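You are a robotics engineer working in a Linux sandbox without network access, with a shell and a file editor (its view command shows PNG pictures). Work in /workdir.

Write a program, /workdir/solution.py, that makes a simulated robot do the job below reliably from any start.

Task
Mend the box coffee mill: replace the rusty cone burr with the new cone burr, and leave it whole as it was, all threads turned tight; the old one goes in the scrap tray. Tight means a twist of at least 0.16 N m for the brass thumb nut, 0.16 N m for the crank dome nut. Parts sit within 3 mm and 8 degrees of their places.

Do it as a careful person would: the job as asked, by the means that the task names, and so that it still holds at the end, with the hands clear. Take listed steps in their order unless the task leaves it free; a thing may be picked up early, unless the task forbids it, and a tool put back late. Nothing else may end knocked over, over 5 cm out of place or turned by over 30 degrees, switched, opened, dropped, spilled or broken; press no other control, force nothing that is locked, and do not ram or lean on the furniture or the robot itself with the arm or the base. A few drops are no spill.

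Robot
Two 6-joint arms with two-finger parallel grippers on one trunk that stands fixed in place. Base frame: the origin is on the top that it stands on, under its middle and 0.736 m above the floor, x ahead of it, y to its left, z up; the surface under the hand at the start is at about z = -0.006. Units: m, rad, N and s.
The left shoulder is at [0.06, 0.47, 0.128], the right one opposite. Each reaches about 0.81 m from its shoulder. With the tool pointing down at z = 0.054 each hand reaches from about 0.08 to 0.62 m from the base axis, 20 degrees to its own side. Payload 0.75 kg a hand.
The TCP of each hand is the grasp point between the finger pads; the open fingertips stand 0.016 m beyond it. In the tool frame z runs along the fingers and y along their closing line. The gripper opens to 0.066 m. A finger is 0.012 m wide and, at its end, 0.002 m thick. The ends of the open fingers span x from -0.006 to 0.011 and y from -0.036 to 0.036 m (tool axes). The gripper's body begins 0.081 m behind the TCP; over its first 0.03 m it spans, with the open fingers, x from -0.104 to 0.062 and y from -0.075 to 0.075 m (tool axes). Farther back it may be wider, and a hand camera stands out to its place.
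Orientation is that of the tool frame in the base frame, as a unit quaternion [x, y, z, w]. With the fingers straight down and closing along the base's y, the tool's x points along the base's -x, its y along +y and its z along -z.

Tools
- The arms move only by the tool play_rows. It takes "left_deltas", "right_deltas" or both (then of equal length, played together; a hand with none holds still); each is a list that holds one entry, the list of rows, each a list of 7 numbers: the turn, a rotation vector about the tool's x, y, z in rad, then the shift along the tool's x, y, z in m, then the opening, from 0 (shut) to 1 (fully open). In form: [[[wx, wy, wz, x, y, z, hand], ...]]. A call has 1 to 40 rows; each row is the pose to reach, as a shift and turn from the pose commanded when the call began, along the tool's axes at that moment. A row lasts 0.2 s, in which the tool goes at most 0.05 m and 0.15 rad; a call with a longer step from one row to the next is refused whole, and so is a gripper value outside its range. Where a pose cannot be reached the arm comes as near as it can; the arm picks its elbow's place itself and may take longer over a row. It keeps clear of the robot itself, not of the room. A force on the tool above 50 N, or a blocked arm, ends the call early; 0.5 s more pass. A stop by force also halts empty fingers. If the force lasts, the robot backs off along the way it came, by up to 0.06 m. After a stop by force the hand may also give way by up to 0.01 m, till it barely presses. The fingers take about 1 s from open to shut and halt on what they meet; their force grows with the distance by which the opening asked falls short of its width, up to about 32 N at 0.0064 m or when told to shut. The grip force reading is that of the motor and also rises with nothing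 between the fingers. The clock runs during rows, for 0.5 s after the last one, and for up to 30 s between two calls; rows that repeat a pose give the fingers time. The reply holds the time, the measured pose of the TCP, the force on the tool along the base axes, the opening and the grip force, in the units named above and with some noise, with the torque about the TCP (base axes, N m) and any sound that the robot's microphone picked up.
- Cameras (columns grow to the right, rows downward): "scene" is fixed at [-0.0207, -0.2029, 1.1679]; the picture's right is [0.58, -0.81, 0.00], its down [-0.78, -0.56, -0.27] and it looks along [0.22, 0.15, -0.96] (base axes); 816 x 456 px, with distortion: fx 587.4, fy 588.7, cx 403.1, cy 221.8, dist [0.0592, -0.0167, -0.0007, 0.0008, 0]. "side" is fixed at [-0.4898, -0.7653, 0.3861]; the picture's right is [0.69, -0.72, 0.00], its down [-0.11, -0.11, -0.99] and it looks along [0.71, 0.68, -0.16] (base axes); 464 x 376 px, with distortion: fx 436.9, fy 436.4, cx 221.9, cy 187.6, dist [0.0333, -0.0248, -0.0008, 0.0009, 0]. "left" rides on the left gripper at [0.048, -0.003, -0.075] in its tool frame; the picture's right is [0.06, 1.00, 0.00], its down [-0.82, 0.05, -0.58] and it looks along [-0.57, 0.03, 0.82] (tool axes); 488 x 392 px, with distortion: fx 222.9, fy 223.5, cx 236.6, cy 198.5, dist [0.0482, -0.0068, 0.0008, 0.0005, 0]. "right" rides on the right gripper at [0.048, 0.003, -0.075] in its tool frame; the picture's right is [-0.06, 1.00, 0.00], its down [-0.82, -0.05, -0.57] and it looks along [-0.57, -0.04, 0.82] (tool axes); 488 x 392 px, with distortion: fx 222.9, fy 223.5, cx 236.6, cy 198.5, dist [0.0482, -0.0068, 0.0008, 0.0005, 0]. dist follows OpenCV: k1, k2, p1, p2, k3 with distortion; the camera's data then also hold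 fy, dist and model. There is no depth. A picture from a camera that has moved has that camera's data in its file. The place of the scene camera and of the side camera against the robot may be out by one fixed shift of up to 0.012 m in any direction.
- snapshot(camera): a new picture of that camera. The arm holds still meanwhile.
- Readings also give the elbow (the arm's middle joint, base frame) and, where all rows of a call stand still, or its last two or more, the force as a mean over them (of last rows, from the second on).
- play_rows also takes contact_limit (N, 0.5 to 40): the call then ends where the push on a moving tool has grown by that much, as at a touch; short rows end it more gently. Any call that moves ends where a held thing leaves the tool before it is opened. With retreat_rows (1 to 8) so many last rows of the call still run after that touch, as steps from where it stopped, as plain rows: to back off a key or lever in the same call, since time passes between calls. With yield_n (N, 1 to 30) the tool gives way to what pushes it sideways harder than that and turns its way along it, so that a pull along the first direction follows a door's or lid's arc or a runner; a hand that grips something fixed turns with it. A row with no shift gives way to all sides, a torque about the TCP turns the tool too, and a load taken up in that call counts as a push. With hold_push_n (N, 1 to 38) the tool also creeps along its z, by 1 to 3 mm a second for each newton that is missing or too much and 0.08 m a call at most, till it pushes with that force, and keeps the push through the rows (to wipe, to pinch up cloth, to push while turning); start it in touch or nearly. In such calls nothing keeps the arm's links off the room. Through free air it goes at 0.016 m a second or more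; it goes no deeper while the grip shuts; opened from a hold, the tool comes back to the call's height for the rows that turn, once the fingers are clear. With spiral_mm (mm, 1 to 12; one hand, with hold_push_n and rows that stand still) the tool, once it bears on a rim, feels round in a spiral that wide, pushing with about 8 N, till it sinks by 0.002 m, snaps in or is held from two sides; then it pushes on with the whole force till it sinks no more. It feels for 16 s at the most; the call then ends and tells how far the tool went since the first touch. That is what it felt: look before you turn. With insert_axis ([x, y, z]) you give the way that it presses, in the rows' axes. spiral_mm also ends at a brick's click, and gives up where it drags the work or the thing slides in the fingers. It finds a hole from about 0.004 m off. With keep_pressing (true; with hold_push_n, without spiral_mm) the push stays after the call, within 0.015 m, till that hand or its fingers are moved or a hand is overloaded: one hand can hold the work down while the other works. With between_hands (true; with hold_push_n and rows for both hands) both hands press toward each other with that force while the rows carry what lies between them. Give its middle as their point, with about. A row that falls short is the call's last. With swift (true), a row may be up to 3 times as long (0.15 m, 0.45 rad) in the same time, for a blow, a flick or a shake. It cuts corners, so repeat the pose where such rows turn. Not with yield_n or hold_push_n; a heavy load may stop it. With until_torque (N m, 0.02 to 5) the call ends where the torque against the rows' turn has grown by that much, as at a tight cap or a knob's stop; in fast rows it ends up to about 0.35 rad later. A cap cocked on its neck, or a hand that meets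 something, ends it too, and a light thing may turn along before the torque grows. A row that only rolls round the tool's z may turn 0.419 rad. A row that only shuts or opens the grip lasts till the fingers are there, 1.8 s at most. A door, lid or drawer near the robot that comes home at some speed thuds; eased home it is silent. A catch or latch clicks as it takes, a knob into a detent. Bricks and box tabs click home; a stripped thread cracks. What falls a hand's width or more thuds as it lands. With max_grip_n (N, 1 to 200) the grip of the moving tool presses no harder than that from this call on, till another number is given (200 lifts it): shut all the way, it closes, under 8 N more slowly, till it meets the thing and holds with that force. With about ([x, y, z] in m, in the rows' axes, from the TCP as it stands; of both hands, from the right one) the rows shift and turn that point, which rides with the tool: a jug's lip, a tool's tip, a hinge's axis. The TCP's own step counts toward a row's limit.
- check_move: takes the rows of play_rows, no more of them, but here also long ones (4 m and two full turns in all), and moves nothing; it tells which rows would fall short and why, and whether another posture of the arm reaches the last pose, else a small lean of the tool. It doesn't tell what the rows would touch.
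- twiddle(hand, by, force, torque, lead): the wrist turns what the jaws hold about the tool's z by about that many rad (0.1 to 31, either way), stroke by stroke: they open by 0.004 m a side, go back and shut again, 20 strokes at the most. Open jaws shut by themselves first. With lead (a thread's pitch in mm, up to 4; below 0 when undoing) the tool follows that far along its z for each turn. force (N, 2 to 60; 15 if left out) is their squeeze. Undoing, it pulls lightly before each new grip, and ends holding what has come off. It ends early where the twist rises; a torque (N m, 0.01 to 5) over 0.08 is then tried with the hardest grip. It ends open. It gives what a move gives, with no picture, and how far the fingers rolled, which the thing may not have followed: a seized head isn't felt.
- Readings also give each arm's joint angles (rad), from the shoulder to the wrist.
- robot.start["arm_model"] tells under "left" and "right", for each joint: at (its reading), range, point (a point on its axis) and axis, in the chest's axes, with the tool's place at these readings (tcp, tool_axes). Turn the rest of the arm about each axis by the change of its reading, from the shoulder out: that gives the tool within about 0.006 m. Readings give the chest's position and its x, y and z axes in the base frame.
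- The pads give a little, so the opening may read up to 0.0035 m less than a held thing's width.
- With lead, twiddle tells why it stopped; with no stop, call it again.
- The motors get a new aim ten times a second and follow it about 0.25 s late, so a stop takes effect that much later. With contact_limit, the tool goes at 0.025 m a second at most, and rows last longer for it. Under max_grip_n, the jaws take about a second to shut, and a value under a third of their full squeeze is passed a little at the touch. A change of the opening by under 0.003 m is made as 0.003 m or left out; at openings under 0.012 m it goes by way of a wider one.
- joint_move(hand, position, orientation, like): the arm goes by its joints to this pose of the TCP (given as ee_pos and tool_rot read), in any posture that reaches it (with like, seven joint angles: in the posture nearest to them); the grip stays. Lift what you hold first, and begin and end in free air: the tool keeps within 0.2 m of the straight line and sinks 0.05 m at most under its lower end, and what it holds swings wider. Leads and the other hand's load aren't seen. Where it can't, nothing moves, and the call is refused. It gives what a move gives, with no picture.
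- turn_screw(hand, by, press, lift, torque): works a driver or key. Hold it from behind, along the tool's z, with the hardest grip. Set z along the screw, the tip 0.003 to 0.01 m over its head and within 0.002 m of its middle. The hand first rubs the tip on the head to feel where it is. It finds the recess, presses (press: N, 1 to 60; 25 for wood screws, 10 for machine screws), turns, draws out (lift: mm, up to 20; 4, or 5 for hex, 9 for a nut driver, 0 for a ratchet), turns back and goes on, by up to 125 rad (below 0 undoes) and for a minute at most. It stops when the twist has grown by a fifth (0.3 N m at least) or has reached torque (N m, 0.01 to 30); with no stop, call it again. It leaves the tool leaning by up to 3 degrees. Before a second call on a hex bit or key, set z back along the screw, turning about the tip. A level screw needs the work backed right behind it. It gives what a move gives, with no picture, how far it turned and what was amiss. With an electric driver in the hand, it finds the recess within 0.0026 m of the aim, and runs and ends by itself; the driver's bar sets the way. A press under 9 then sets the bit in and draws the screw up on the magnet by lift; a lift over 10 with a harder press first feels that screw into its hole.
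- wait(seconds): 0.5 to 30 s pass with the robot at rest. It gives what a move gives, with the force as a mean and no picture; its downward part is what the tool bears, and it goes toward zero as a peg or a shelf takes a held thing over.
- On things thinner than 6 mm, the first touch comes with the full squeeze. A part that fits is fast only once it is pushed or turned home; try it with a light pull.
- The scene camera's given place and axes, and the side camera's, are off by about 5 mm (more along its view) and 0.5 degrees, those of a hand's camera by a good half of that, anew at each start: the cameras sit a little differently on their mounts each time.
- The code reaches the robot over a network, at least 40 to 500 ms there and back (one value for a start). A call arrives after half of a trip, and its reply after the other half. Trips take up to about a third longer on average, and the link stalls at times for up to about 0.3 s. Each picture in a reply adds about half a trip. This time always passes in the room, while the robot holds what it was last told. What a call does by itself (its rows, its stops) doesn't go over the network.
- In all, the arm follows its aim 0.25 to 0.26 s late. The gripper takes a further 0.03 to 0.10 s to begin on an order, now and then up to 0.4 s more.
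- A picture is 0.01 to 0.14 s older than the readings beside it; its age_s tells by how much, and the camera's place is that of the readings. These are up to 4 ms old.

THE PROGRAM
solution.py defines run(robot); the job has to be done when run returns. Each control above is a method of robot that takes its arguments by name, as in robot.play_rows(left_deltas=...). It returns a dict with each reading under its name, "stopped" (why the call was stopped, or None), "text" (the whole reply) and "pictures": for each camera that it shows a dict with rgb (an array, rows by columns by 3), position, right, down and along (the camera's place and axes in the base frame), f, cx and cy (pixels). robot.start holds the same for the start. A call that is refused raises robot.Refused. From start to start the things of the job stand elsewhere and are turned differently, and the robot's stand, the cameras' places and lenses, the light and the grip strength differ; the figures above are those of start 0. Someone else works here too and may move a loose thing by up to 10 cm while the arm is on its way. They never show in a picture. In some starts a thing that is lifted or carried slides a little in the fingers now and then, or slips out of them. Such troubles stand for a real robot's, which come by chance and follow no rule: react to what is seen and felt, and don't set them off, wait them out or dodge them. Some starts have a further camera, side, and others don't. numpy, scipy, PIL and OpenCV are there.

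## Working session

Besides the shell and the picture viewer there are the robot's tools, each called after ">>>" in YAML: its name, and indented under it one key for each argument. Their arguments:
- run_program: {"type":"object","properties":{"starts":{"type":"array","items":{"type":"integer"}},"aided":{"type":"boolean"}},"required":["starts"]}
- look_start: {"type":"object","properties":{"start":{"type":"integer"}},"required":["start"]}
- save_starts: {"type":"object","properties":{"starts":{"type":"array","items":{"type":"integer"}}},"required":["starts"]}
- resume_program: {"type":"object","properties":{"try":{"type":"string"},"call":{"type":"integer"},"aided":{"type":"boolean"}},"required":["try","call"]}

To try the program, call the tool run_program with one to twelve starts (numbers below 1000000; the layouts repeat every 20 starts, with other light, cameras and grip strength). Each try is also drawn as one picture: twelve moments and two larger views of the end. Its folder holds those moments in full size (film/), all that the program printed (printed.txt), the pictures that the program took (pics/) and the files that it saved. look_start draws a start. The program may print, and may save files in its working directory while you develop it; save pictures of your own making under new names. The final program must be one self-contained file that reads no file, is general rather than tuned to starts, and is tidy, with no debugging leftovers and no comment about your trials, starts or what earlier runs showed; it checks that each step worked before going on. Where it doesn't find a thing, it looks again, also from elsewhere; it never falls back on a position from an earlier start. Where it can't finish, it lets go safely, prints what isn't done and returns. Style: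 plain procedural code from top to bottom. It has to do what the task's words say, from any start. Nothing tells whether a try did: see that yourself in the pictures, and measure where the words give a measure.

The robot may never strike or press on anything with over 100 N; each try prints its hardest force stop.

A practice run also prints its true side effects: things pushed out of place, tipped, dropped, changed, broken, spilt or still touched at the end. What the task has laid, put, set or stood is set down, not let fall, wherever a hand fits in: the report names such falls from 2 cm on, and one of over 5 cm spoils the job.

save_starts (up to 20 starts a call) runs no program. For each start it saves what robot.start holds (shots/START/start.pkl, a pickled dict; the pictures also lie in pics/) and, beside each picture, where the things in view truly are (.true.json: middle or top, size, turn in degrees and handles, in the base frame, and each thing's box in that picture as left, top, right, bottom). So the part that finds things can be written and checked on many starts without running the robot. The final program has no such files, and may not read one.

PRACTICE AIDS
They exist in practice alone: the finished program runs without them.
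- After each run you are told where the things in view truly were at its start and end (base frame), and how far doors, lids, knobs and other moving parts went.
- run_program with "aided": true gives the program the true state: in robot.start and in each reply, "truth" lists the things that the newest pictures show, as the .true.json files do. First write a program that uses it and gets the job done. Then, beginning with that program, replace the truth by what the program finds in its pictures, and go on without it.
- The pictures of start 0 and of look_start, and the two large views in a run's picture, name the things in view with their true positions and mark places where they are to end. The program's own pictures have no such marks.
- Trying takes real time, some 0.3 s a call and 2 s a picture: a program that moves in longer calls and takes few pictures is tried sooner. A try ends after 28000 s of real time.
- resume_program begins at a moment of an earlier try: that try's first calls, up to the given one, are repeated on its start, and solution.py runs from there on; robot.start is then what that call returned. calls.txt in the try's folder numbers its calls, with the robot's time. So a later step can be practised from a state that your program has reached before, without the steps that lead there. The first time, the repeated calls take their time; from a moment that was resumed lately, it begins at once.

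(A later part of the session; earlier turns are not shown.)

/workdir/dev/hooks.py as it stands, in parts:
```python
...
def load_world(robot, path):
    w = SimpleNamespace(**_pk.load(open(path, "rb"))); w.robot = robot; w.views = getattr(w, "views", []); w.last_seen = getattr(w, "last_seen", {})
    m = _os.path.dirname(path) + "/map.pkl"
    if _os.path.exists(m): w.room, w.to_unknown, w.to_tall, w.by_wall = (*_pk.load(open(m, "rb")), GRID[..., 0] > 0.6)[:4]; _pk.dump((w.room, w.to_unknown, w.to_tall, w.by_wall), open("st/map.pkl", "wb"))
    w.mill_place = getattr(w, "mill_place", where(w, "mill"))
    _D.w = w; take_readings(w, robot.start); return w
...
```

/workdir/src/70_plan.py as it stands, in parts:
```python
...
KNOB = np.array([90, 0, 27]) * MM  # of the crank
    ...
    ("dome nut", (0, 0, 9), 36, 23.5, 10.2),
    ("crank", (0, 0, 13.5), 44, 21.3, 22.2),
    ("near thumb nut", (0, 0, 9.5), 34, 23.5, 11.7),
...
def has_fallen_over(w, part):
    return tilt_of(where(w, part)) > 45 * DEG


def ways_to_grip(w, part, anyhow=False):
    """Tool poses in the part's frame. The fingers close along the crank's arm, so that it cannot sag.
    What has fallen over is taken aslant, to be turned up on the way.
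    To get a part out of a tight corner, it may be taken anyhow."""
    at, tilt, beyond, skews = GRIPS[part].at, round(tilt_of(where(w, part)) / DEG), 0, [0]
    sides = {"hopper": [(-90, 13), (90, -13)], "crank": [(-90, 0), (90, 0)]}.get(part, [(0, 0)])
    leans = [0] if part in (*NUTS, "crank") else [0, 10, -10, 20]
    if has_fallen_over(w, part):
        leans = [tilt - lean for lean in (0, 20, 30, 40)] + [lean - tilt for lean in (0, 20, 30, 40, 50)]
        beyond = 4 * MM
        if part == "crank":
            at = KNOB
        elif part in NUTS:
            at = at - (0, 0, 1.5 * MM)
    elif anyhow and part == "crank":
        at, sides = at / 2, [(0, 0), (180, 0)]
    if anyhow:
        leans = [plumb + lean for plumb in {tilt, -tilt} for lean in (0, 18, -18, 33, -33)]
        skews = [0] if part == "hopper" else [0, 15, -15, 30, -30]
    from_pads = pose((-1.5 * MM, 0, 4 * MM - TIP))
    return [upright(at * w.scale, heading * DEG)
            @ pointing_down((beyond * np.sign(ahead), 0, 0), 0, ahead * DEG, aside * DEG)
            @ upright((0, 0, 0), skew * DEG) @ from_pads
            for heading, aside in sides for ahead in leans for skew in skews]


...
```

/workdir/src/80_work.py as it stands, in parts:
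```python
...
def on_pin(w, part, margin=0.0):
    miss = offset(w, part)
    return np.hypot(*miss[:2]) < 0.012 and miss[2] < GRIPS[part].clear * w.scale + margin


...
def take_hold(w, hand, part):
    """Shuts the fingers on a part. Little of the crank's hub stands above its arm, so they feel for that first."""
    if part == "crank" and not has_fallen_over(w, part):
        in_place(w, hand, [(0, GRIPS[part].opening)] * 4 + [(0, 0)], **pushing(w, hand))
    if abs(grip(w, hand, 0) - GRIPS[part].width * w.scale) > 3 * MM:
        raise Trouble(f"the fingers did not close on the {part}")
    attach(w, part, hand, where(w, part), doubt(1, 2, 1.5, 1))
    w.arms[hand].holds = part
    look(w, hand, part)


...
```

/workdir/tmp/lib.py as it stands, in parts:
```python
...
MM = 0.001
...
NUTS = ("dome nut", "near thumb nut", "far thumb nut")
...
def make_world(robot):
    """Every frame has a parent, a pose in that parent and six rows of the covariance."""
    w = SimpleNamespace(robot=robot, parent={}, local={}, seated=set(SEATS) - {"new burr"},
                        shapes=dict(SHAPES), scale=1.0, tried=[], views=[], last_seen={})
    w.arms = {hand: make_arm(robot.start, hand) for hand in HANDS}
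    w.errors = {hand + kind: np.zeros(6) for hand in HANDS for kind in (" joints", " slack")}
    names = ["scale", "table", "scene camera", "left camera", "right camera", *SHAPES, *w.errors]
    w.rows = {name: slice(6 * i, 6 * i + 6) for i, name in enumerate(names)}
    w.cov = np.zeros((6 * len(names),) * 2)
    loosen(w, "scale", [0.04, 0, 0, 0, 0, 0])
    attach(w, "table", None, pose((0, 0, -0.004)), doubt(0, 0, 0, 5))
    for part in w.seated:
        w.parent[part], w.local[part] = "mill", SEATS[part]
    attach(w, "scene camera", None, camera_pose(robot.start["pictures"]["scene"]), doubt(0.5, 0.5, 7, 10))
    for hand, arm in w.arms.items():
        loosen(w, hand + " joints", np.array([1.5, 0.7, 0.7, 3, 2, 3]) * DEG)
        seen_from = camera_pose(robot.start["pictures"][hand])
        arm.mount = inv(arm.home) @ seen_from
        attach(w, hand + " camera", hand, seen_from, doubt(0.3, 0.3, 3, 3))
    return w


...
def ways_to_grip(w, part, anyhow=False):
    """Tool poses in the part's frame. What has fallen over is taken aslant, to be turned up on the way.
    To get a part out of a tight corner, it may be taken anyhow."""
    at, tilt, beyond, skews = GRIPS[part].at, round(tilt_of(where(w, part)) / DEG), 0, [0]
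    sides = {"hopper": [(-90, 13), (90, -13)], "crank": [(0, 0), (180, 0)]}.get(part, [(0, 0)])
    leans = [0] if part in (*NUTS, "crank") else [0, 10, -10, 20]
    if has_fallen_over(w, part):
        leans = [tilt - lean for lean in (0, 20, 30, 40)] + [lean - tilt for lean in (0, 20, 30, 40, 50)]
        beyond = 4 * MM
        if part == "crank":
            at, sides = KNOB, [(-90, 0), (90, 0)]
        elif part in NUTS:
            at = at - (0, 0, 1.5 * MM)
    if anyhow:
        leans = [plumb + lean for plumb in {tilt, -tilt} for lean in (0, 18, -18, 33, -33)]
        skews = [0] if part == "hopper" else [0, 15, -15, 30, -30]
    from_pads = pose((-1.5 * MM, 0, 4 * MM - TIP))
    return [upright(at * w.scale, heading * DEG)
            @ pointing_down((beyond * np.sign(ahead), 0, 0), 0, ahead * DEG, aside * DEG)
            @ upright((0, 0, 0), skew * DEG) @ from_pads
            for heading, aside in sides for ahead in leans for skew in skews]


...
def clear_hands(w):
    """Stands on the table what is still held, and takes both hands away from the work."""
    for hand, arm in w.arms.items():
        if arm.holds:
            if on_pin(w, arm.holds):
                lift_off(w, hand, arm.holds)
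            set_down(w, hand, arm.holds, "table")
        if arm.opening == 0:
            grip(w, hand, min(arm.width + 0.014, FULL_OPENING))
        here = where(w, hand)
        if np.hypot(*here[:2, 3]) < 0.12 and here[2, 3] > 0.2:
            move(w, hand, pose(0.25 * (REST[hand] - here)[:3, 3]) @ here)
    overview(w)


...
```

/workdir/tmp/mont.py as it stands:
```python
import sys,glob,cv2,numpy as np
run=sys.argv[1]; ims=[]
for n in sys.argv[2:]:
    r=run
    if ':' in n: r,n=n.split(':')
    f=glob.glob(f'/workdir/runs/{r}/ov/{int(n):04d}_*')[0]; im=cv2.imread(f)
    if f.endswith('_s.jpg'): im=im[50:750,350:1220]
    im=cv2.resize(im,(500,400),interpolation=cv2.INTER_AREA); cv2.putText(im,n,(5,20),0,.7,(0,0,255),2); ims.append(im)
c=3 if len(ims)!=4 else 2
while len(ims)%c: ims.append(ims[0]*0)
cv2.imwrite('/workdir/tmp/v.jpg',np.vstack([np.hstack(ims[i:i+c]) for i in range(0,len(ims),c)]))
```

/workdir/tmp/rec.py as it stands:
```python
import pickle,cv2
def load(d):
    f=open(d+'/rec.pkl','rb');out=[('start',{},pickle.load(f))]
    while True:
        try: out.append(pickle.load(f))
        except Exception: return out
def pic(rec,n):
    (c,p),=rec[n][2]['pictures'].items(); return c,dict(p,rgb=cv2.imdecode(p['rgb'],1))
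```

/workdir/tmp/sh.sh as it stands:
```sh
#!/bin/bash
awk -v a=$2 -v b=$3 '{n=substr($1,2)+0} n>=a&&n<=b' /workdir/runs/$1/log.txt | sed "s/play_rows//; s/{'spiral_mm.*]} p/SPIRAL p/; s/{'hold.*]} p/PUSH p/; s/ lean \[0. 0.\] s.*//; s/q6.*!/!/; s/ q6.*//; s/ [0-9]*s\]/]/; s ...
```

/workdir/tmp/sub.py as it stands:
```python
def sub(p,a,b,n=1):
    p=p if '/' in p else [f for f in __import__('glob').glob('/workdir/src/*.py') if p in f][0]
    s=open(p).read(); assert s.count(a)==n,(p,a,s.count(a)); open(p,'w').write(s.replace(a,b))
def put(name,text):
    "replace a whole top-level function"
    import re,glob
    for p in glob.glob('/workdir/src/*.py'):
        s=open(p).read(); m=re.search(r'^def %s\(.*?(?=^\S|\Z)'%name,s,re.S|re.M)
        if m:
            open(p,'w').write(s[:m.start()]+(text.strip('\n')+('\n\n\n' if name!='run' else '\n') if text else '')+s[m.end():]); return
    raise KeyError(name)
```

```bash
cd /workdir/tmp; cat > ed.py <<'X'
from sub import *
sub('70_', '("crank", (0, 0, 13.5), 44,', '("crank", (0, 0, 6), 44,')
sub('70_', '''    """Tool poses in the part's frame. The fingers close along the crank's arm, so that it cannot sag.
    What has fallen over is taken aslant, to be turned up on the way.
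    To get a part out of a tight corner, it may be taken anyhow."""''', '''    """Tool poses in the part's frame. What has fallen over is taken aslant, to be turned up on the way.
    To get a part out of a tight corner, it may be taken anyhow."""''')
sub('70_', '"crank": [(-90, 0), (90, 0)]}', '"crank": [(0, 0), (180, 0)]}')
sub('70_', '''            at = KNOB
        elif part in NUTS:
            at = at - (0, 0, 1.5 * MM)
    elif anyhow and part == "crank":
        at, sides = at / 2, [(0, 0), (180, 0)]
''', '''            at, sides = KNOB, [(-90, 0), (90, 0)]
        elif part in NUTS:
            at = at - (0, 0, 1.5 * MM)
    elif needs_end_grip(w, part) and not anyhow:
        at, sides = at + (0, 0, 7.5 * MM), [(-90, 0), (90, 0)]
''')
sub('70_', '''def ways_to_grip(''', '''def needs_end_grip(w, part):
    """On slippery pads the crank sags, and has to be put back. It cannot sag if the fingers close
    along its arm, but then they hold no more than the top of its hub."""
    return part == "crank" and w.put_back.count(part) > 1 and not has_fallen_over(w, part)


def ways_to_grip(''')
sub('80_', '''    """Shuts the fingers on a part. Little of the crank's hub stands above its arm, so they feel for that first."""
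    if part == "crank" and not has_fallen_over(w, part):
''', '''    if needs_end_grip(w, part):
''')
sub('40_', 'tried=[], views=[]', 'tried=[], put_back=[], views=[]')
sub('90_', '''        if arm.holds:
            if on_pin(w, arm.holds):''', '''        if arm.holds:
            w.put_back.append(arm.holds)
            if on_pin(w, arm.holds):''')
sub('/workdir/dev/hooks.py', 'w.views = getattr(w, "views", []);', 'w.views = getattr(w, "views", []); w.put_back = getattr(w, "put_back", []);')
X
python3 ed.py; cd ..; tmp/sh.sh 055_start129 306 348 | grep -v ">>" | cut -c1-120;  python3 tmp/mont.py 055_start129 $(ls runs/055_start129/ov | grep _s | cut -c1-4 | awk '$1>280' | head -4)
```

```text
[306] guess l mill OK 0.56 chi 0.2 [194.3 -69.8 -7.7] yaw 41.0 lean [0. 0.1] s 0.999 
[306] see l mill OK 0.56 chi 0.6 [194.3 -69.3 -7.7] yaw 41.0
[307] . l 3 [ -0.8 0.5 0.7 0.3 1.1 -20.7] p [192.9 -56.8 223.6] F [0.5, -4.8, -2.1] Tz 0.05 w 0.021
[308] guess l mill OK 0.57 chi 0.1 [194.2 -69.7 -7.6] yaw 41.1 lean [0. 0.1] s 0.999 
[308] see l mill OK 0.57 chi 0.4 [194.3 -69.5 -7.7] yaw 41.1
[309] . l 40 [ -17.7 -11.2 157.2 -132.4 -182.1 -35.4] p [191.9 3.1 269. ] F [3.3, -8.1, 6.1] Tz 0.0 w 0.0 !{'stopped': '
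[309] TROUBLE the crank has slipped out of the fingers ['attempt', 'put_aside', 'set_down', 'travel', 'play', 'send']
[310] . l 2 [0. 0. 0. 0. 0. 0.] p [191.6 4.3 270.6] F [-1.3, 3.6, -2.1] Tz 0.01 w 0.014
[311] . l 40 [ -1.1 -5.3 176. -119.1 -375.7 -106.7] p [250. 404.7 328.6] F [5.0, -1.1, 4.7] Tz 0.01 w 0.014
[312] . l 8 [ 0.1 0.1 -23.6 27.9 19.7 5.6] p [230.4 433.3 321.7] F [4.4, -0.7, 3.3] Tz 0.05 w 0.014
[314] . r 26 [ -0.1 1.9 -119.8 -27.4 271.7 63.1] p [ 251.9 -168.8 262.2] F [-2.8, -6.5, -3.4] Tz -0.01 w 0.0658
[315] see r mill OK 0.57 chi 0.8 [196.4 -68.6 -7.7] yaw 40.9
[316] . r 26 [ 0. -1.7 119.8 224.5 158.2 -56.7] p [ 231.9 -440.2 319.3] F [4.7, 0.3, 3.6] Tz 0.0 w 0.0658
[317] . l 24 [ -0.5 4.5 99.3 44.2 -405.8 112.2] p [199.7 22.8 235.9] F [-1.9, 7.8, -1.8] Tz -0.02 w 0.0661
[318] see l crank NO 0.00 chi 0.0 [ 234. -132.6 84.2] yaw 148.5 lean [0. 0.] 
[319] . l 24 [ 0.6 -5.2 -99.3 411.5 -28.9 -90.4] p [228.5 433. 322.1] F [4.3, -0.6, 3.4] Tz 0.02 w 0.0661
[320] sighting crank 0.58 [-153.4 -274. 3.1] yaw -48.8 lean [41.8 36.6]
[321] . r 39 [ 0.5 -6. 161.1 321.3 178.4 194.5] p [ -98.4 -260.4 141. ] F [0.5, -0.2, 3.4] Tz -0.02 w 0.0658
[322] see r crank OK 0.68 chi 1.3 [-152.1 -283.3 0.5] yaw -48.9 lean [41.9 36.5] 
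[322] see s crank OK 0.79 chi 2.8 [-152.1 -279.8 0.3] yaw -48.4 lean [41.6 36.9] 
[323] . r 38 [ -0.9 6.3 -160.9 246.9 284.6 -181.5] p [ 233.1 -438.2 317.6] F [1.3, -0.2, -2.9] Tz -0.05 w 0.0658
[324] plan crank table right cost 44.1 other inf heading -138 lean 26 (array([ 1.6, 0.2, 2.5, 0.7, 1.2, -2.8]), np.float
[325] . r 40 [ 27.9 -15.2 161. 199.9 157.8 83.7] p [ 31.3 -281.3 249.7] F [-0.4, 1.2, 2.9] Tz 0.09 w 0.0437
[326] . r 13 [ -7.7 -30.1 -22. 15.8 -27.8 184.9] p [ -20.1 -283.7 70.5] F [0.2, 1.1, 2.8] Tz 0.15 w 0.0437
[327] see r crank OK 0.48 chi 2.9 [-149.7 -282.5 -0.6] yaw -48.3 lean [41.5 37. ] 
[328] . r 2 [-0.1 0.2 0.1 1.6 2.6 47. ] p [ -49.2 -309.2 41.4] F [1.3, 0.9, 2.5] Tz 0.15 w 0.0437
[329] see r crank OK 0.48 chi 2.3 [-149. -283.3 -1.4] yaw -48.7 lean [41.8 36.7] 
[330] . r 1 [ 0.6 0.3 0.3 4.5 2.1 18.2] p [ -58.3 -317. 24.9] F [1.6, 1.9, 3.0] Tz 0.15 w 0.0437
[331] . r 3 [ 0.2 -0.5 0.2 -1. 1.9 13.7] p [ -66.2 -324.7 17.3] F [1.3, 1.4, 3.9] Tz 0.16 w 0.0437
[332] see r crank OK 0.35 chi 1.1 [-148.5 -283.3 -1.3] yaw -48.8 lean [41.9 36.6] 
[333] . r 1 [ 0.3 0.4 -0.3 0.2 -1.9 -2.7] p [ -66.3 -324.7 17.4] F [0.4, 0.7, -1.2] Tz -0.08 w 0.0437
[334] . r 2 [0. 0. 0. 0. 0. 0.] p [ -66.4 -324.7 17.4] F [0.6, -3.0, -0.7] Tz -0.19 w 0.0231
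[335] see r crank OK 0.34 chi 1.3 [-148.7 -282.9 -1. ] yaw -47.8 lean [41.1 37.1] 
[336] . r 34 [ 13.6 66.3 74.9 1.2 41.5 -164.6] p [ 63.7 -276.8 119.3] F [-0.3, 0.5, 1.8] Tz -0.04 w 0.0231
[337] see r crank OK 0.54 chi 1.5 [ 111. -190.4 81.8] yaw -120.3 lean [-0.7 -0.1] 
[338] . r 3 [ -0.2 -0.2 0.3 -24.7 -7.1 59.1] p [ 68. -274.5 55. ] F [-1.7, 0.8, 2.8] Tz -0.1 w 0.0231
[339] . r 4 [ 0.1 -0. -0.1 -11.1 0.6 19.1] p [ 67.4 -274.7 32.3] F [-0.1, 0.9, 6.2] Tz -0.1 w 0.0231
[340] . r 1 [ 0.3 -0.6 0.3 -0.4 -1.7 -3.4] p [ 67.7 -274.2 32.2] F [-0.2, 0.4, 0.1] Tz 0.04 w 0.0231
[341] . r 5 [0. 0. 0. 0. 0. 0.] PUSH p [ 67.8 -273.7 32.1] F [0.2, -1.2, 8.6] Tz -0.1 w 0.0227
[342] . r 2 [0. 0. 0. 0. 0. 0.] p [ 67.7 -273.7 32. ] F [0.8, -3.0, 1.4] Tz 0.02 w 0.0437
[343] . r 4 [ 0.6 -1.3 -0. 15. -0.4 -42.4] p [ 64.8 -272.4 72.6] F [0.1, 0.5, -6.3] Tz 0.11 w 0.0437
[344] see r crank OK 0.64 chi 1.0 [ 113.3 -186.2 -8.2] yaw -120.0 lean [-0. -0.] 
[345] . r 27 [ 10.3 -22.8 -51. 38.2 -103.9 -55. ] p [ 133.1 -187.8 141.1] F [-1.0, 1.0, 2.7] Tz 0.04 w 0.0658
[346] see r crank OK 0.75 chi 0.2 [ 111.6 -184.9 -8.7] yaw -120.1 lean [0. 0.] 
[346] RESULT off []
[347] . r 40 [ 3.7 -3.5 173. 14.5 245.8 -176. ] p [ 235.1 -406.9 311.4] F [1.2, -0.2, -4.0] Tz -0.01 w 0.0658
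[348] . r 8 [ -0. -0.3 25.6 19.2 -22.4 -8.8] p [ 228.2 -438.4 321.3] F [-0.4, -0.4, -4.3] Tz -0.04 w 0.0658
```

View /workdir/tmp/v.jpg

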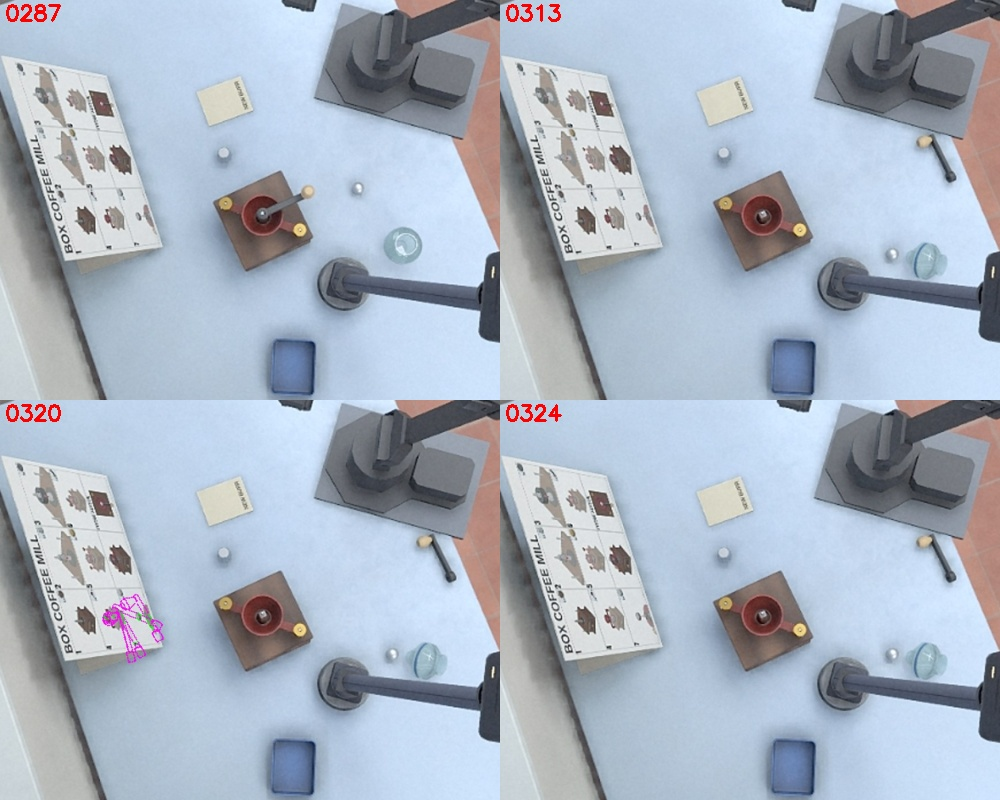

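```bash
cd /workdir; grep -n "plan far\|TROUBLE\|lies\|sighting\|>> find " runs/052_start132/log.txt | awk -F'[][ ]' '$2>300' | sed "s/^[0-9]*://; s/(array.*//; s/'//g; s/attempt, //; s/  */ /g; s/ lean \[0. 0.\]//" | cut -c1-110 | awk '{ if ($3=="sighting" && $7+0<=0.1) next; print}' | head -90
```

```text
[310 743s] TROUBLE the far thumb nut has slipped out of the fingers [put_aside, set_down, travel, play, send]
[315 757s] >> find far thumb nut
[320 778s] sighting far thumb nut 0.60 [ 142.8 -373.4 -0.2] yaw 0.0
[325 807s] lies [ 142.5 -373.5 -0.2] yaw 0.0 1.74 view -80 30 []
[327 812s] lies [ 142.2 -373.4 -0.2] yaw 0.0 2.92 view -80 30 []
[334 842s] sighting far thumb nut 0.48 [ 140.3 -371.9 -0.2] yaw 0.0
[341 878s] lies [ 142. -373.1 -0.2] yaw 0.0 1.44 view -60 30 []
[343 883s] lies [ 142. -373.2 -0.2] yaw 0.0 2.16 view -60 30 []
[343 883s] sighting far thumb nut 0.22 [ 124.7 -687. 12.3] yaw -46.7 lean [-41.7 -39.3]
[345 891s] sighting far thumb nut 0.18 [ 129.4 -634.3 14.3] yaw 0.0 lean [ 0. -0.] FLIP
[349 908s] sighting far thumb nut 0.45 [ 141.5 -375.2 -0.3] yaw 0.0
[353 923s] lies [ 142.3 -373.5 -0.4] yaw 0.0 1.66 view -80 30 []
[355 928s] lies [ 142.4 -373.7 -0.4] yaw 0.0 2.80 view -80 30 []
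[357 935s] sighting far thumb nut 0.24 [ 425.9 -424.9 12.3] yaw -15.3 lean [-15.1 -55.3]
[360 948s] sighting far thumb nut 0.21 [ 141.1 -382.4 13. ] yaw -167.8 lean [-12.1 56. ]
[365 974s] lies [ 142.4 -373.4 -0.4] yaw 0.0 1.72 view -80 30 []
[367 979s] lies [ 142.5 -373.7 -0.3] yaw 0.0 2.84 view -80 30 []
[367 979s] sighting far thumb nut 0.16 [ 370.6 -362.2 14.6] yaw 0.0 lean [ 0. -0.] FLIP
[371 999s] lies [ 361.9 -347.7 13. ] yaw -105.5 lean [-55.2 15.3] 1.07 view -40 30 []
[373 1004s] lies [ 361.6 -347.5 13. ] yaw -107.6 lean [-54.6 17.3] 1.44 view -40 30 []
[375 1010s] lies [ 362.5 -341. 12.7] yaw -80.8 lean [-56.6 -9.1] 1.11 view -40 30 []
[377 1015s] lies [ 362.3 -343.1 12.8] yaw -90.5 lean [-57.3 0.5] 1.25 view -40 30 []
[379 1020s] lies [ 362.2 -345. 13.1] yaw -90.0 lean [-57.3 -0. ] 1.33 view -40 30 []
[381 1027s] sighting far thumb nut 0.42 [ 141.7 -375.4 -0.3] yaw 0.0
[387 1058s] lies [ 142.3 -373.2 -0.2] yaw 0.0 1.64 view -80 30 []
[389 1064s] lies [ 142.4 -373.5 -0.3] yaw 0.0 3.09 view -80 30 []
[732 1582s] plan far thumb nut table right cost 39.0 other inf heading 1 lean 18 
[735 1606s] TROUBLE the right arm cannot get there [screw_on, pick_up, pick_up, reach_for, move, play, send]
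[739 1616s] >> find far thumb nut
[744 1636s] lies [ 141.7 -373. -0.1] yaw 0.0 1.57 view -60 30 []
[746 1641s] lies [ 141.7 -373. -0.1] yaw 0.0 2.71 view -60 30 []
[748 1651s] sighting far thumb nut 0.61 [ 144.1 -372.8 -0. ] yaw 0.0
[754 1682s] lies [ 141.8 -372.6 0.1] yaw 0.0 1.67 view -80 30 []
[756 1688s] lies [ 142. -372.7 0.1] yaw 0.0 2.69 view -80 30 []
[759 1703s] sighting far thumb nut 0.50 [ 136.2 -382. 12.8] yaw 153.0 lean [26. 51.1]
[766 1739s] lies [ 142.2 -373. -0. ] yaw 0.0 1.63 view -80 30 []
[768 1744s] lies [ 142. -373.1 -0. ] yaw 0.0 3.02 view -80 30 []
[768 1744s] sighting far thumb nut 0.21 [ 102.2 -687.5 12.7] yaw -44.9 lean [-40.4 -40.6]
[770 1753s] sighting far thumb nut 0.14 [ 148.8 -690. 12.8] yaw -31.1 lean [-29.6 -49.1]
[772 1759s] sighting far thumb nut 0.13 [ 165.3 -686.2 12.8] yaw 30.9 lean [ 29.4 -49.2]
[777 1778s] sighting far thumb nut 0.41 [ 141.6 -373.8 -0. ] yaw 0.0
[784 1813s] lies [ 141.9 -372.7 0.1] yaw 0.0 1.58 view -80 30 []
[786 1818s] lies [ 141.9 -372.6 -0. ] yaw 0.0 2.66 view -80 30 []
[786 1818s] sighting far thumb nut 0.24 [ 103.3 -687.6 12.7] yaw -45.7 lean [-41. -40.]
[788 1827s] sighting far thumb nut 0.14 [ 166. -686.2 12.8] yaw 31.4 lean [ 29.9 -48.9]
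[790 1833s] sighting far thumb nut 0.14 [ 139.1 -686.3 12.8] yaw 30.5 lean [ 29.1 -49.3]
[795 1852s] sighting far thumb nut 0.42 [ 140.6 -375.4 0. ] yaw 0.0
[802 1887s] lies [ 141.5 -372.8 -0. ] yaw 0.0 1.72 view -60 30 []
[804 1892s] lies [ 141.8 -372.3 0.1] yaw 0.0 3.02 view -80 30 []
[804 1892s] sighting far thumb nut 0.24 [ 100.3 -687.8 12.8] yaw -44.8 lean [-40.4 -40.7]
[806 1901s] sighting far thumb nut 0.20 [ 114.6 -640. 14.6] yaw 0.0 lean [ 0. -0.] FLIP
[808 1908s] sighting far thumb nut 0.13 [ 175. -690.2 12.8] yaw -30.5 lean [-29.1 -49.4]
[812 1926s] sighting far thumb nut 0.47 [ 134.6 -368.5 12.8] yaw 42.9 lean [ 39. -42.]
[818 1955s] lies [ 141.8 -372.6 0. ] yaw 0.0 1.62 view -60 30 []
[820 1961s] lies [ 141.8 -372.3 0. ] yaw 0.0 3.17 view -80 30 []
[822 1967s] sighting far thumb nut 0.22 [ 419. -424.5 12.8] yaw 28.3 lean [ 27.1 -50.5]
[825 1979s] sighting far thumb nut 0.16 [ 370.9 -363.7 14.7] yaw 0.0 lean [ 0. -0.] FLIP
[829 1993s] sighting far thumb nut 0.47 [ 141.3 -375.6 -0. ] yaw 0.0
[835 2024s] lies [ 141.9 -373.1 -0. ] yaw 0.0 1.64 view -80 30 []
[837 2030s] lies [ 141.8 -373. -0.1] yaw 0.0 3.83 view -80 30 []
[842 2049s] sighting far thumb nut 0.48 [ 150.6 -372.9 12.8] yaw -91.1 lean [-57.3 1.1]
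[848 2081s] lies [ 142.1 -372.9 0. ] yaw 0.0 1.76 view -80 30 []
[850 2086s] lies [ 142. -373.1 -0. ] yaw 0.0 2.88 view -80 30 []
[850 2086s] sighting far thumb nut 0.17 [ 159.2 -636.2 14.6] yaw 0.0 lean [ 0. -0.] FLIP
[852 2096s] sighting far thumb nut 0.16 [ 164.1 -690.2 12.7] yaw 30.1 lean [ 28.7 -49.6]
[854 2102s] sighting far thumb nut 0.15 [ 160.1 -660.2 14.5] yaw 0.0 lean [ 0. -0.] FLIP
[859 2120s] TROUBLE the far thumb nut is nowhere to be seen [recover, find_again, find]
[863 2129s] >> find far thumb nut
[870 2164s] lies [ 142.2 -372.6 0.1] yaw 0.0 1.68 view -80 30 []
[872 2169s] lies [ 141.8 -372.5 0.1] yaw 0.0 3.03 view -80 30 []
[874 2179s] sighting far thumb nut 0.61 [ 144.1 -372.8 -0. ] yaw 0.0
[879 2207s] lies [ 142. -373.2 -0. ] yaw 0.0 1.78 view -80 30 []
[881 2212s] lies [ 141.8 -373. 0. ] yaw 0.0 3.04 view -80 30 []
[884 2227s] sighting far thumb nut 0.46 [ 141.7 -373.8 -0. ] yaw 0.0
[891 2263s] lies [ 142. -372.6 0.1] yaw 0.0 1.78 view -80 30 []
[893 2268s] lies [ 142. -372.4 0.2] yaw 0.0 2.99 view -80 30 []
[893 2268s] sighting far thumb nut 0.27 [ 101.6 -687.6 12.7] yaw -44.6 lean [-40.2 -40.8]
[895 2277s] sighting far thumb nut 0.13 [ 170.8 -684.8 12.8] yaw 0.7 lean [ 0.7 -57.3]
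[897 2283s] sighting far thumb nut 0.13 [ 132.5 -688.6 12.8] yaw 0.3 lean [ 0.3 -57.3]
[902 2303s] sighting far thumb nut 0.41 [ 141.7 -373.6 -0. ] yaw 0.0
[909 2339s] lies [ 141.8 -373. 0. ] yaw 0.0 1.65 view -80 30 []
[911 2344s] lies [ 141.8 -372.9 0. ] yaw 0.0 2.84 view -80 30 []
[911 2344s] sighting far thumb nut 0.22 [ 101.4 -686. 12.7] yaw -30.7 lean [-29.2 -49.3]
[913 2353s] sighting far thumb nut 0.22 [ 101.7 -638. 12.8] yaw 89.6 lean [57.3 -0.4]
[915 2359s] sighting far thumb nut 0.13 [ 174.8 -690. 12.8] yaw -30.9 lean [-29.4 -49.2]
[920 2379s] sighting far thumb nut 0.46 [ 141.7 -374.1 0. ] yaw 0.0
[927 2415s] lies [ 142. -373.2 -0.1] yaw 0.0 1.68 view -80 30 []
[929 2420s] lies [ 141.9 -372.8 -0. ] yaw 0.0 3.03 view -80 30 []
[929 2420s] sighting far thumb nut 0.27 [ 101.8 -687.7 12.7] yaw -44.8 lean [-40.4 -40.7]
[931 2429s] sighting far thumb nut 0.15 [ 166.6 -689.9 12.8] yaw 32.0 lean [ 30.4 -48.6]
```

```bash
cd /workdir; tmp/sh.sh 052_start132 320 327 | grep see | cut -c1-100;  tmp/sh.sh 052_start132 732 736 | cut -c1-120; tmp/sh.sh 052_start132 1230 1234 | cut -c1-120; grep "plan far" runs/052_start132/log.txt | cut -c1-150; tmp/sh.sh 052_start132 1336 1342 | cut -c1-130; python3 tmp/mont.py 052_start132 320 323 325 327 734 389
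```

```text
[322] see r far thumb nut OK 0.59 chi 0.1 [ 148.3 -383.1 12.5] yaw -152.1 lean [-26.8 50.7] 
[327] see r far thumb nut NO 0.35 chi 0.3 [ 142.2 -373.4 -0.3] yaw 0.0 lean [0. 0.] 
[732] plan far thumb nut table right cost 39.0 other inf heading 1 lean 18 (array([ 0.7, -0.2, 2.6, 0.1, 1. , 0.7]), np.
[733] . r 14 [ 9. 14.4 -2.4 100.5 76. 216. ] p [ 155.5 -371.7 101.4] F [0.1, 0.6, 4.0] Tz 0.0 w 0.034
[734] see r far thumb nut OK 0.56 chi 1.4 [ 142.3 -374.3 -1. ] yaw 0.0 lean [0. 0.] 
[735] . r 2 [ 0.2 0.1 0.4 -8.8 3.9 46.8] p [ 155.4 -371.7 96.4] F [0.9, 1.2, 4.2] Tz 0.01 w 0.034 !{'right hand out of r
[735] TROUBLE the right arm cannot get there ['attempt', 'screw_on', 'pick_up', 'pick_up', 'reach_for', 'move', 'play', 
[735] >> recover far thumb nut
[735] >> clear_hands
[736] . r 14 [ -8.5 -14.2 2.8 -39.8 -115.3 -224.4] p [ 242.6 -446.9 319.1] F [-3.4, -0.9, -7.1] Tz 0.04 w 0.034
[1230] see r far thumb nut NO 0.23 chi 1.2 [ 413.1 -443.8 12.8] yaw 104.1 lean [55.6 14. ] 
[1230] sighting far thumb nut 0.17 [ 371.8 -362.3 14.7] yaw 0.0 lean [ 0. -0.] FLIP
[1230] >> confirm far thumb nut
[1231] . r 31 [ 0.2 -1.3 80.3 -97.4 122.3 -6. ] p [ 319.5 -364.1 139.6] F [0.5, 0.9, 2.9] Tz -0.04 w 0.066
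[1232] see r far thumb nut OK 0.43 chi 3.0 [ 431. -405.6 13.2] yaw 0.8 lean [ 0.8 -57.3] 
[1233] . r 16 [ -2.8 -29.1 -1.5 -65.6 -41.7 86.8] p [ 402.9 -408.3 102.3] F [-1.3, -0.1, -5.7] Tz 0.08 w 0.066 !{'stoppe
[1233] TROUBLE stopped in row 16 (right hand): the force on the tool passed its limit at 50 N (the readings are from aft
[1233] >> recover far thumb nut
[1233] >> clear_hands
[1234] . r 15 [ 6.4 36.2 -0.5 -4.1 -30.1 -270.3] p [ 241.8 -446.1 317.5] F [0.0, 0.9, -6.4] Tz -0.01 w 0.066
[241 570s] plan far thumb nut table right cost 12.0 other 16.8 heading 138 lean 0 (array([ 1.2,  0.4,  1.3, -0. ,  1.5, -1.2]), np.float64(0.0))
[732 1582s] plan far thumb nut table right cost 39.0 other inf heading 1 lean 18 (array([ 0.7, -0.2,  2.6,  0.1,  1. ,  0.7]), np.float64(0.0))
[1327 4106s] plan far thumb nut table right cost 21.8 other inf heading 26 lean 33 (array([ 0.5, -0. ,  2.6,  0.3,  1.2, -0.2]), np.float64(0.0))
[1336] see r far thumb nut OK 0.58 chi 0.7 [ 141.8 -374.1 -0.2] yaw 0.0 lean [0. 0.] 
[1337] . r 1 [-0.5 -0.2 -0.6 -3. 1.1 2.4] p [ 152.3 -379.9 17.1] F [-2.6, -3.1, 6.4] Tz 0.08 w 0.034
[1337] >> take_hold right far thumb nut
[1338] . r 1 [ 0.2 -0.4 -0.1 0.4 -0.1 -1.9] p [ 152.3 -379.9 17. ] F [-1.5, -0.8, -1.3] Tz 0.07 w 0.034
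[1339] . r 2 [0. 0. 0. 0. 0. 0.] p [ 152.3 -379.8 17.1] F [-1.5, -2.0, -0.1] Tz 0.04 w 0.0267
[1340] see r far thumb nut OK 0.52 chi 0.9 [ 142.3 -374.3 -0.9] yaw 0.0 lean [-0.5 0.3] 
[1340] >> set_down right far thumb nut table
[1341] . r 40 [ 78.8 31.8 -152.3 117.5 288.3 -129.4] p [ 152.3 -379.9 31.8] F [-2.0, 0.2, -6.4] Tz -0.11 w 0.0267 !{'right hand ou
[1341] TROUBLE the right arm cannot get there ['attempt', 'screw_on', 'pick_up', 'set_down', 'travel', 'play', 'send']
[1341] >> recover far thumb nut
[1341] >> clear_hands
[1341] >> set_down right far thumb nut table
[1342] . r 40 [ 77.5 31.4 -153.2 109.7 284.3 -118.9] p [ 152.3 -379.9 31.9] F [-1.2, -0.9, -6.6] Tz -0.07 w 0.0267 !{'right hand o
[1342] TROUBLE the right arm cannot get there ['attempt', 'recover', 'clear_hands', 'set_down', 'travel', 'play', 'send']
[1342] >> recover far thumb nut
[1342] >> clear_hands
[1342] >> set_down right far thumb nut tableTraceback (most recent call last):
  File "/workdir/tmp/mont.py", line 6, in <module>
    f=glob.glob(f'/workdir/runs/{r}/ov/{int(n):04d}_*')[0]; im=cv2.imread(f)
      ~~~~~~~~~~~~~~~~~~~~~~~~~~~~~~~~~~~~~~~~~~~~~~~~~^^^
IndexError: list index out of range
```

View /workdir/tmp/v.jpg

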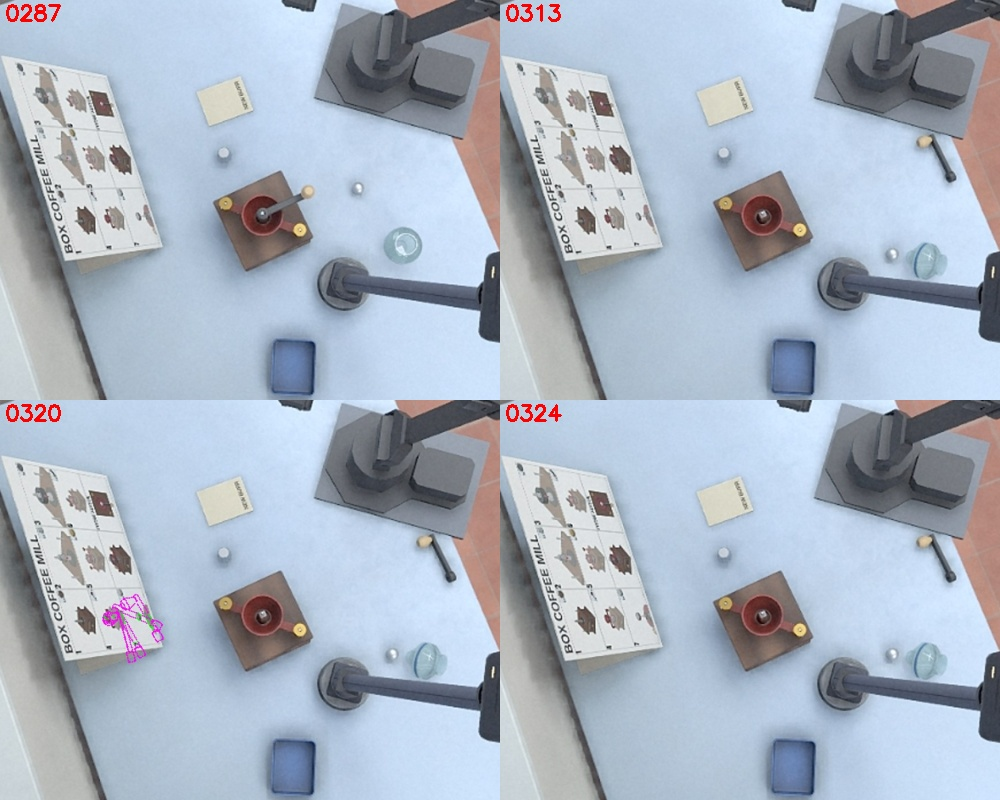

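```bash
cd /workdir; python3 tmp/mont.py 052_start132 320 322 327 734 1232 1336; grep -h "^\[735 \|^\[1341 " runs/052_start132/log.txt | grep play_rows | sed 's/.*!//' | cut -c1-200; grep -h "^\[419 \|^\[434 " runs/055_start134/log.txt | grep play_rows | cut -c1-300; cd tmp; python3 - <<'X'
import rec
R=rec.load('/workdir/runs/052_start132')
for n in (735,1341):
    r=R[n][2]; print(r['right_joint angles'],[ (k,v) for k,v in r.items() if 'reach' in k or 'allow' in k])
R=rec.load('/workdir/runs/055_start134')
for n in (419,434,449):
    r=R[n][2]; print(r['right_joint angles'],r['right_ee_pos'],[ (k,str(v)[:200]) for k,v in r.items() if 'reach' in k])
X
```

```text
{'right hand out of reach, approached as far as the arm can': "row 1 (row 1: the arm would meet the robot's body; short by 0.02 m and 0.0 rad)"}
{'right hand out of reach, approached as far as the arm can': "row 1 (row 1: the arm would meet the robot's body; short by 0.012 m and 0.017 rad)"}
[419 1175s]   . play_rows r 2 [ 0.2  0.2 -0.8 -0.7  2.1 28.4]  p [66.  35.6 62.1] F [-1.0, 2.1, 3.5] Tz 0.01 w 0.0441 q6 -1.272 !{'right hand out of reach, approached as far as the arm can': "row 1 (row 1: the arm would meet the robot's body; short by 0.015 m and 0.017 rad)"}
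[434 1248s]   . play_rows r 2 [ 0.3  0.1 -0.2 -0.5 -1.4 36.9]  p [65.9 33.6 69.8] F [0.7, 2.0, 3.4] Tz -0.06 w 0.0441 q6 2.131 !{'right hand out of reach, approached as far as the arm can': "row 1 (row 1: the arm would meet the robot's body; short by 0.019 m and 0.0 rad)"}
[0.763, -0.433, 0.0, 2.482, 0.026, 1.388, 0.778] [('right hand out of reach, approached as far as the arm can', "row 1 (row 1: the arm would meet the robot's body; short by 0.02 m and 0.0 rad)"), ("right joints allow a turn about the tool's z of", [2.269, -3.84])]
[0.466, -0.096, 0.0, 2.546, 0.209, 1.225, -0.162] [('right hand out of reach, approached as far as the arm can', "row 1 (row 1: the arm would meet the robot's body; short by 0.012 m and 0.017 rad)"), ("right joints allow a turn about the tool's z of", [0.0, -0.698])]
[1.567, 0.578, 0.0, 1.279, -0.024, 1.262, -1.272] [0.066, 0.0356, 0.0621] [('right hand out of reach, approached as far as the arm can', "row 1 (row 1: the arm would meet the robot's body; short by 0.015 m and 0.017 rad)")]
[1.571, 0.559, 0.0, 1.286, -0.03, 1.269, 2.131] [0.0659, 0.0336, 0.0698] [('right hand out of reach, approached as far as the arm can', "row 1 (row 1: the arm would meet the robot's body; short by 0.019 m and 0.0 rad)")]
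[1.574, 0.567, 0.0, 1.271, -0.028, 1.288, -1.007] [0.0637, 0.0341, 0.0706] [('right hand out of reach, approached as far as the arm can', "row 1 (row 1: the arm would meet the robot's body; short by 0.019 m and 0.0 rad)")]
```

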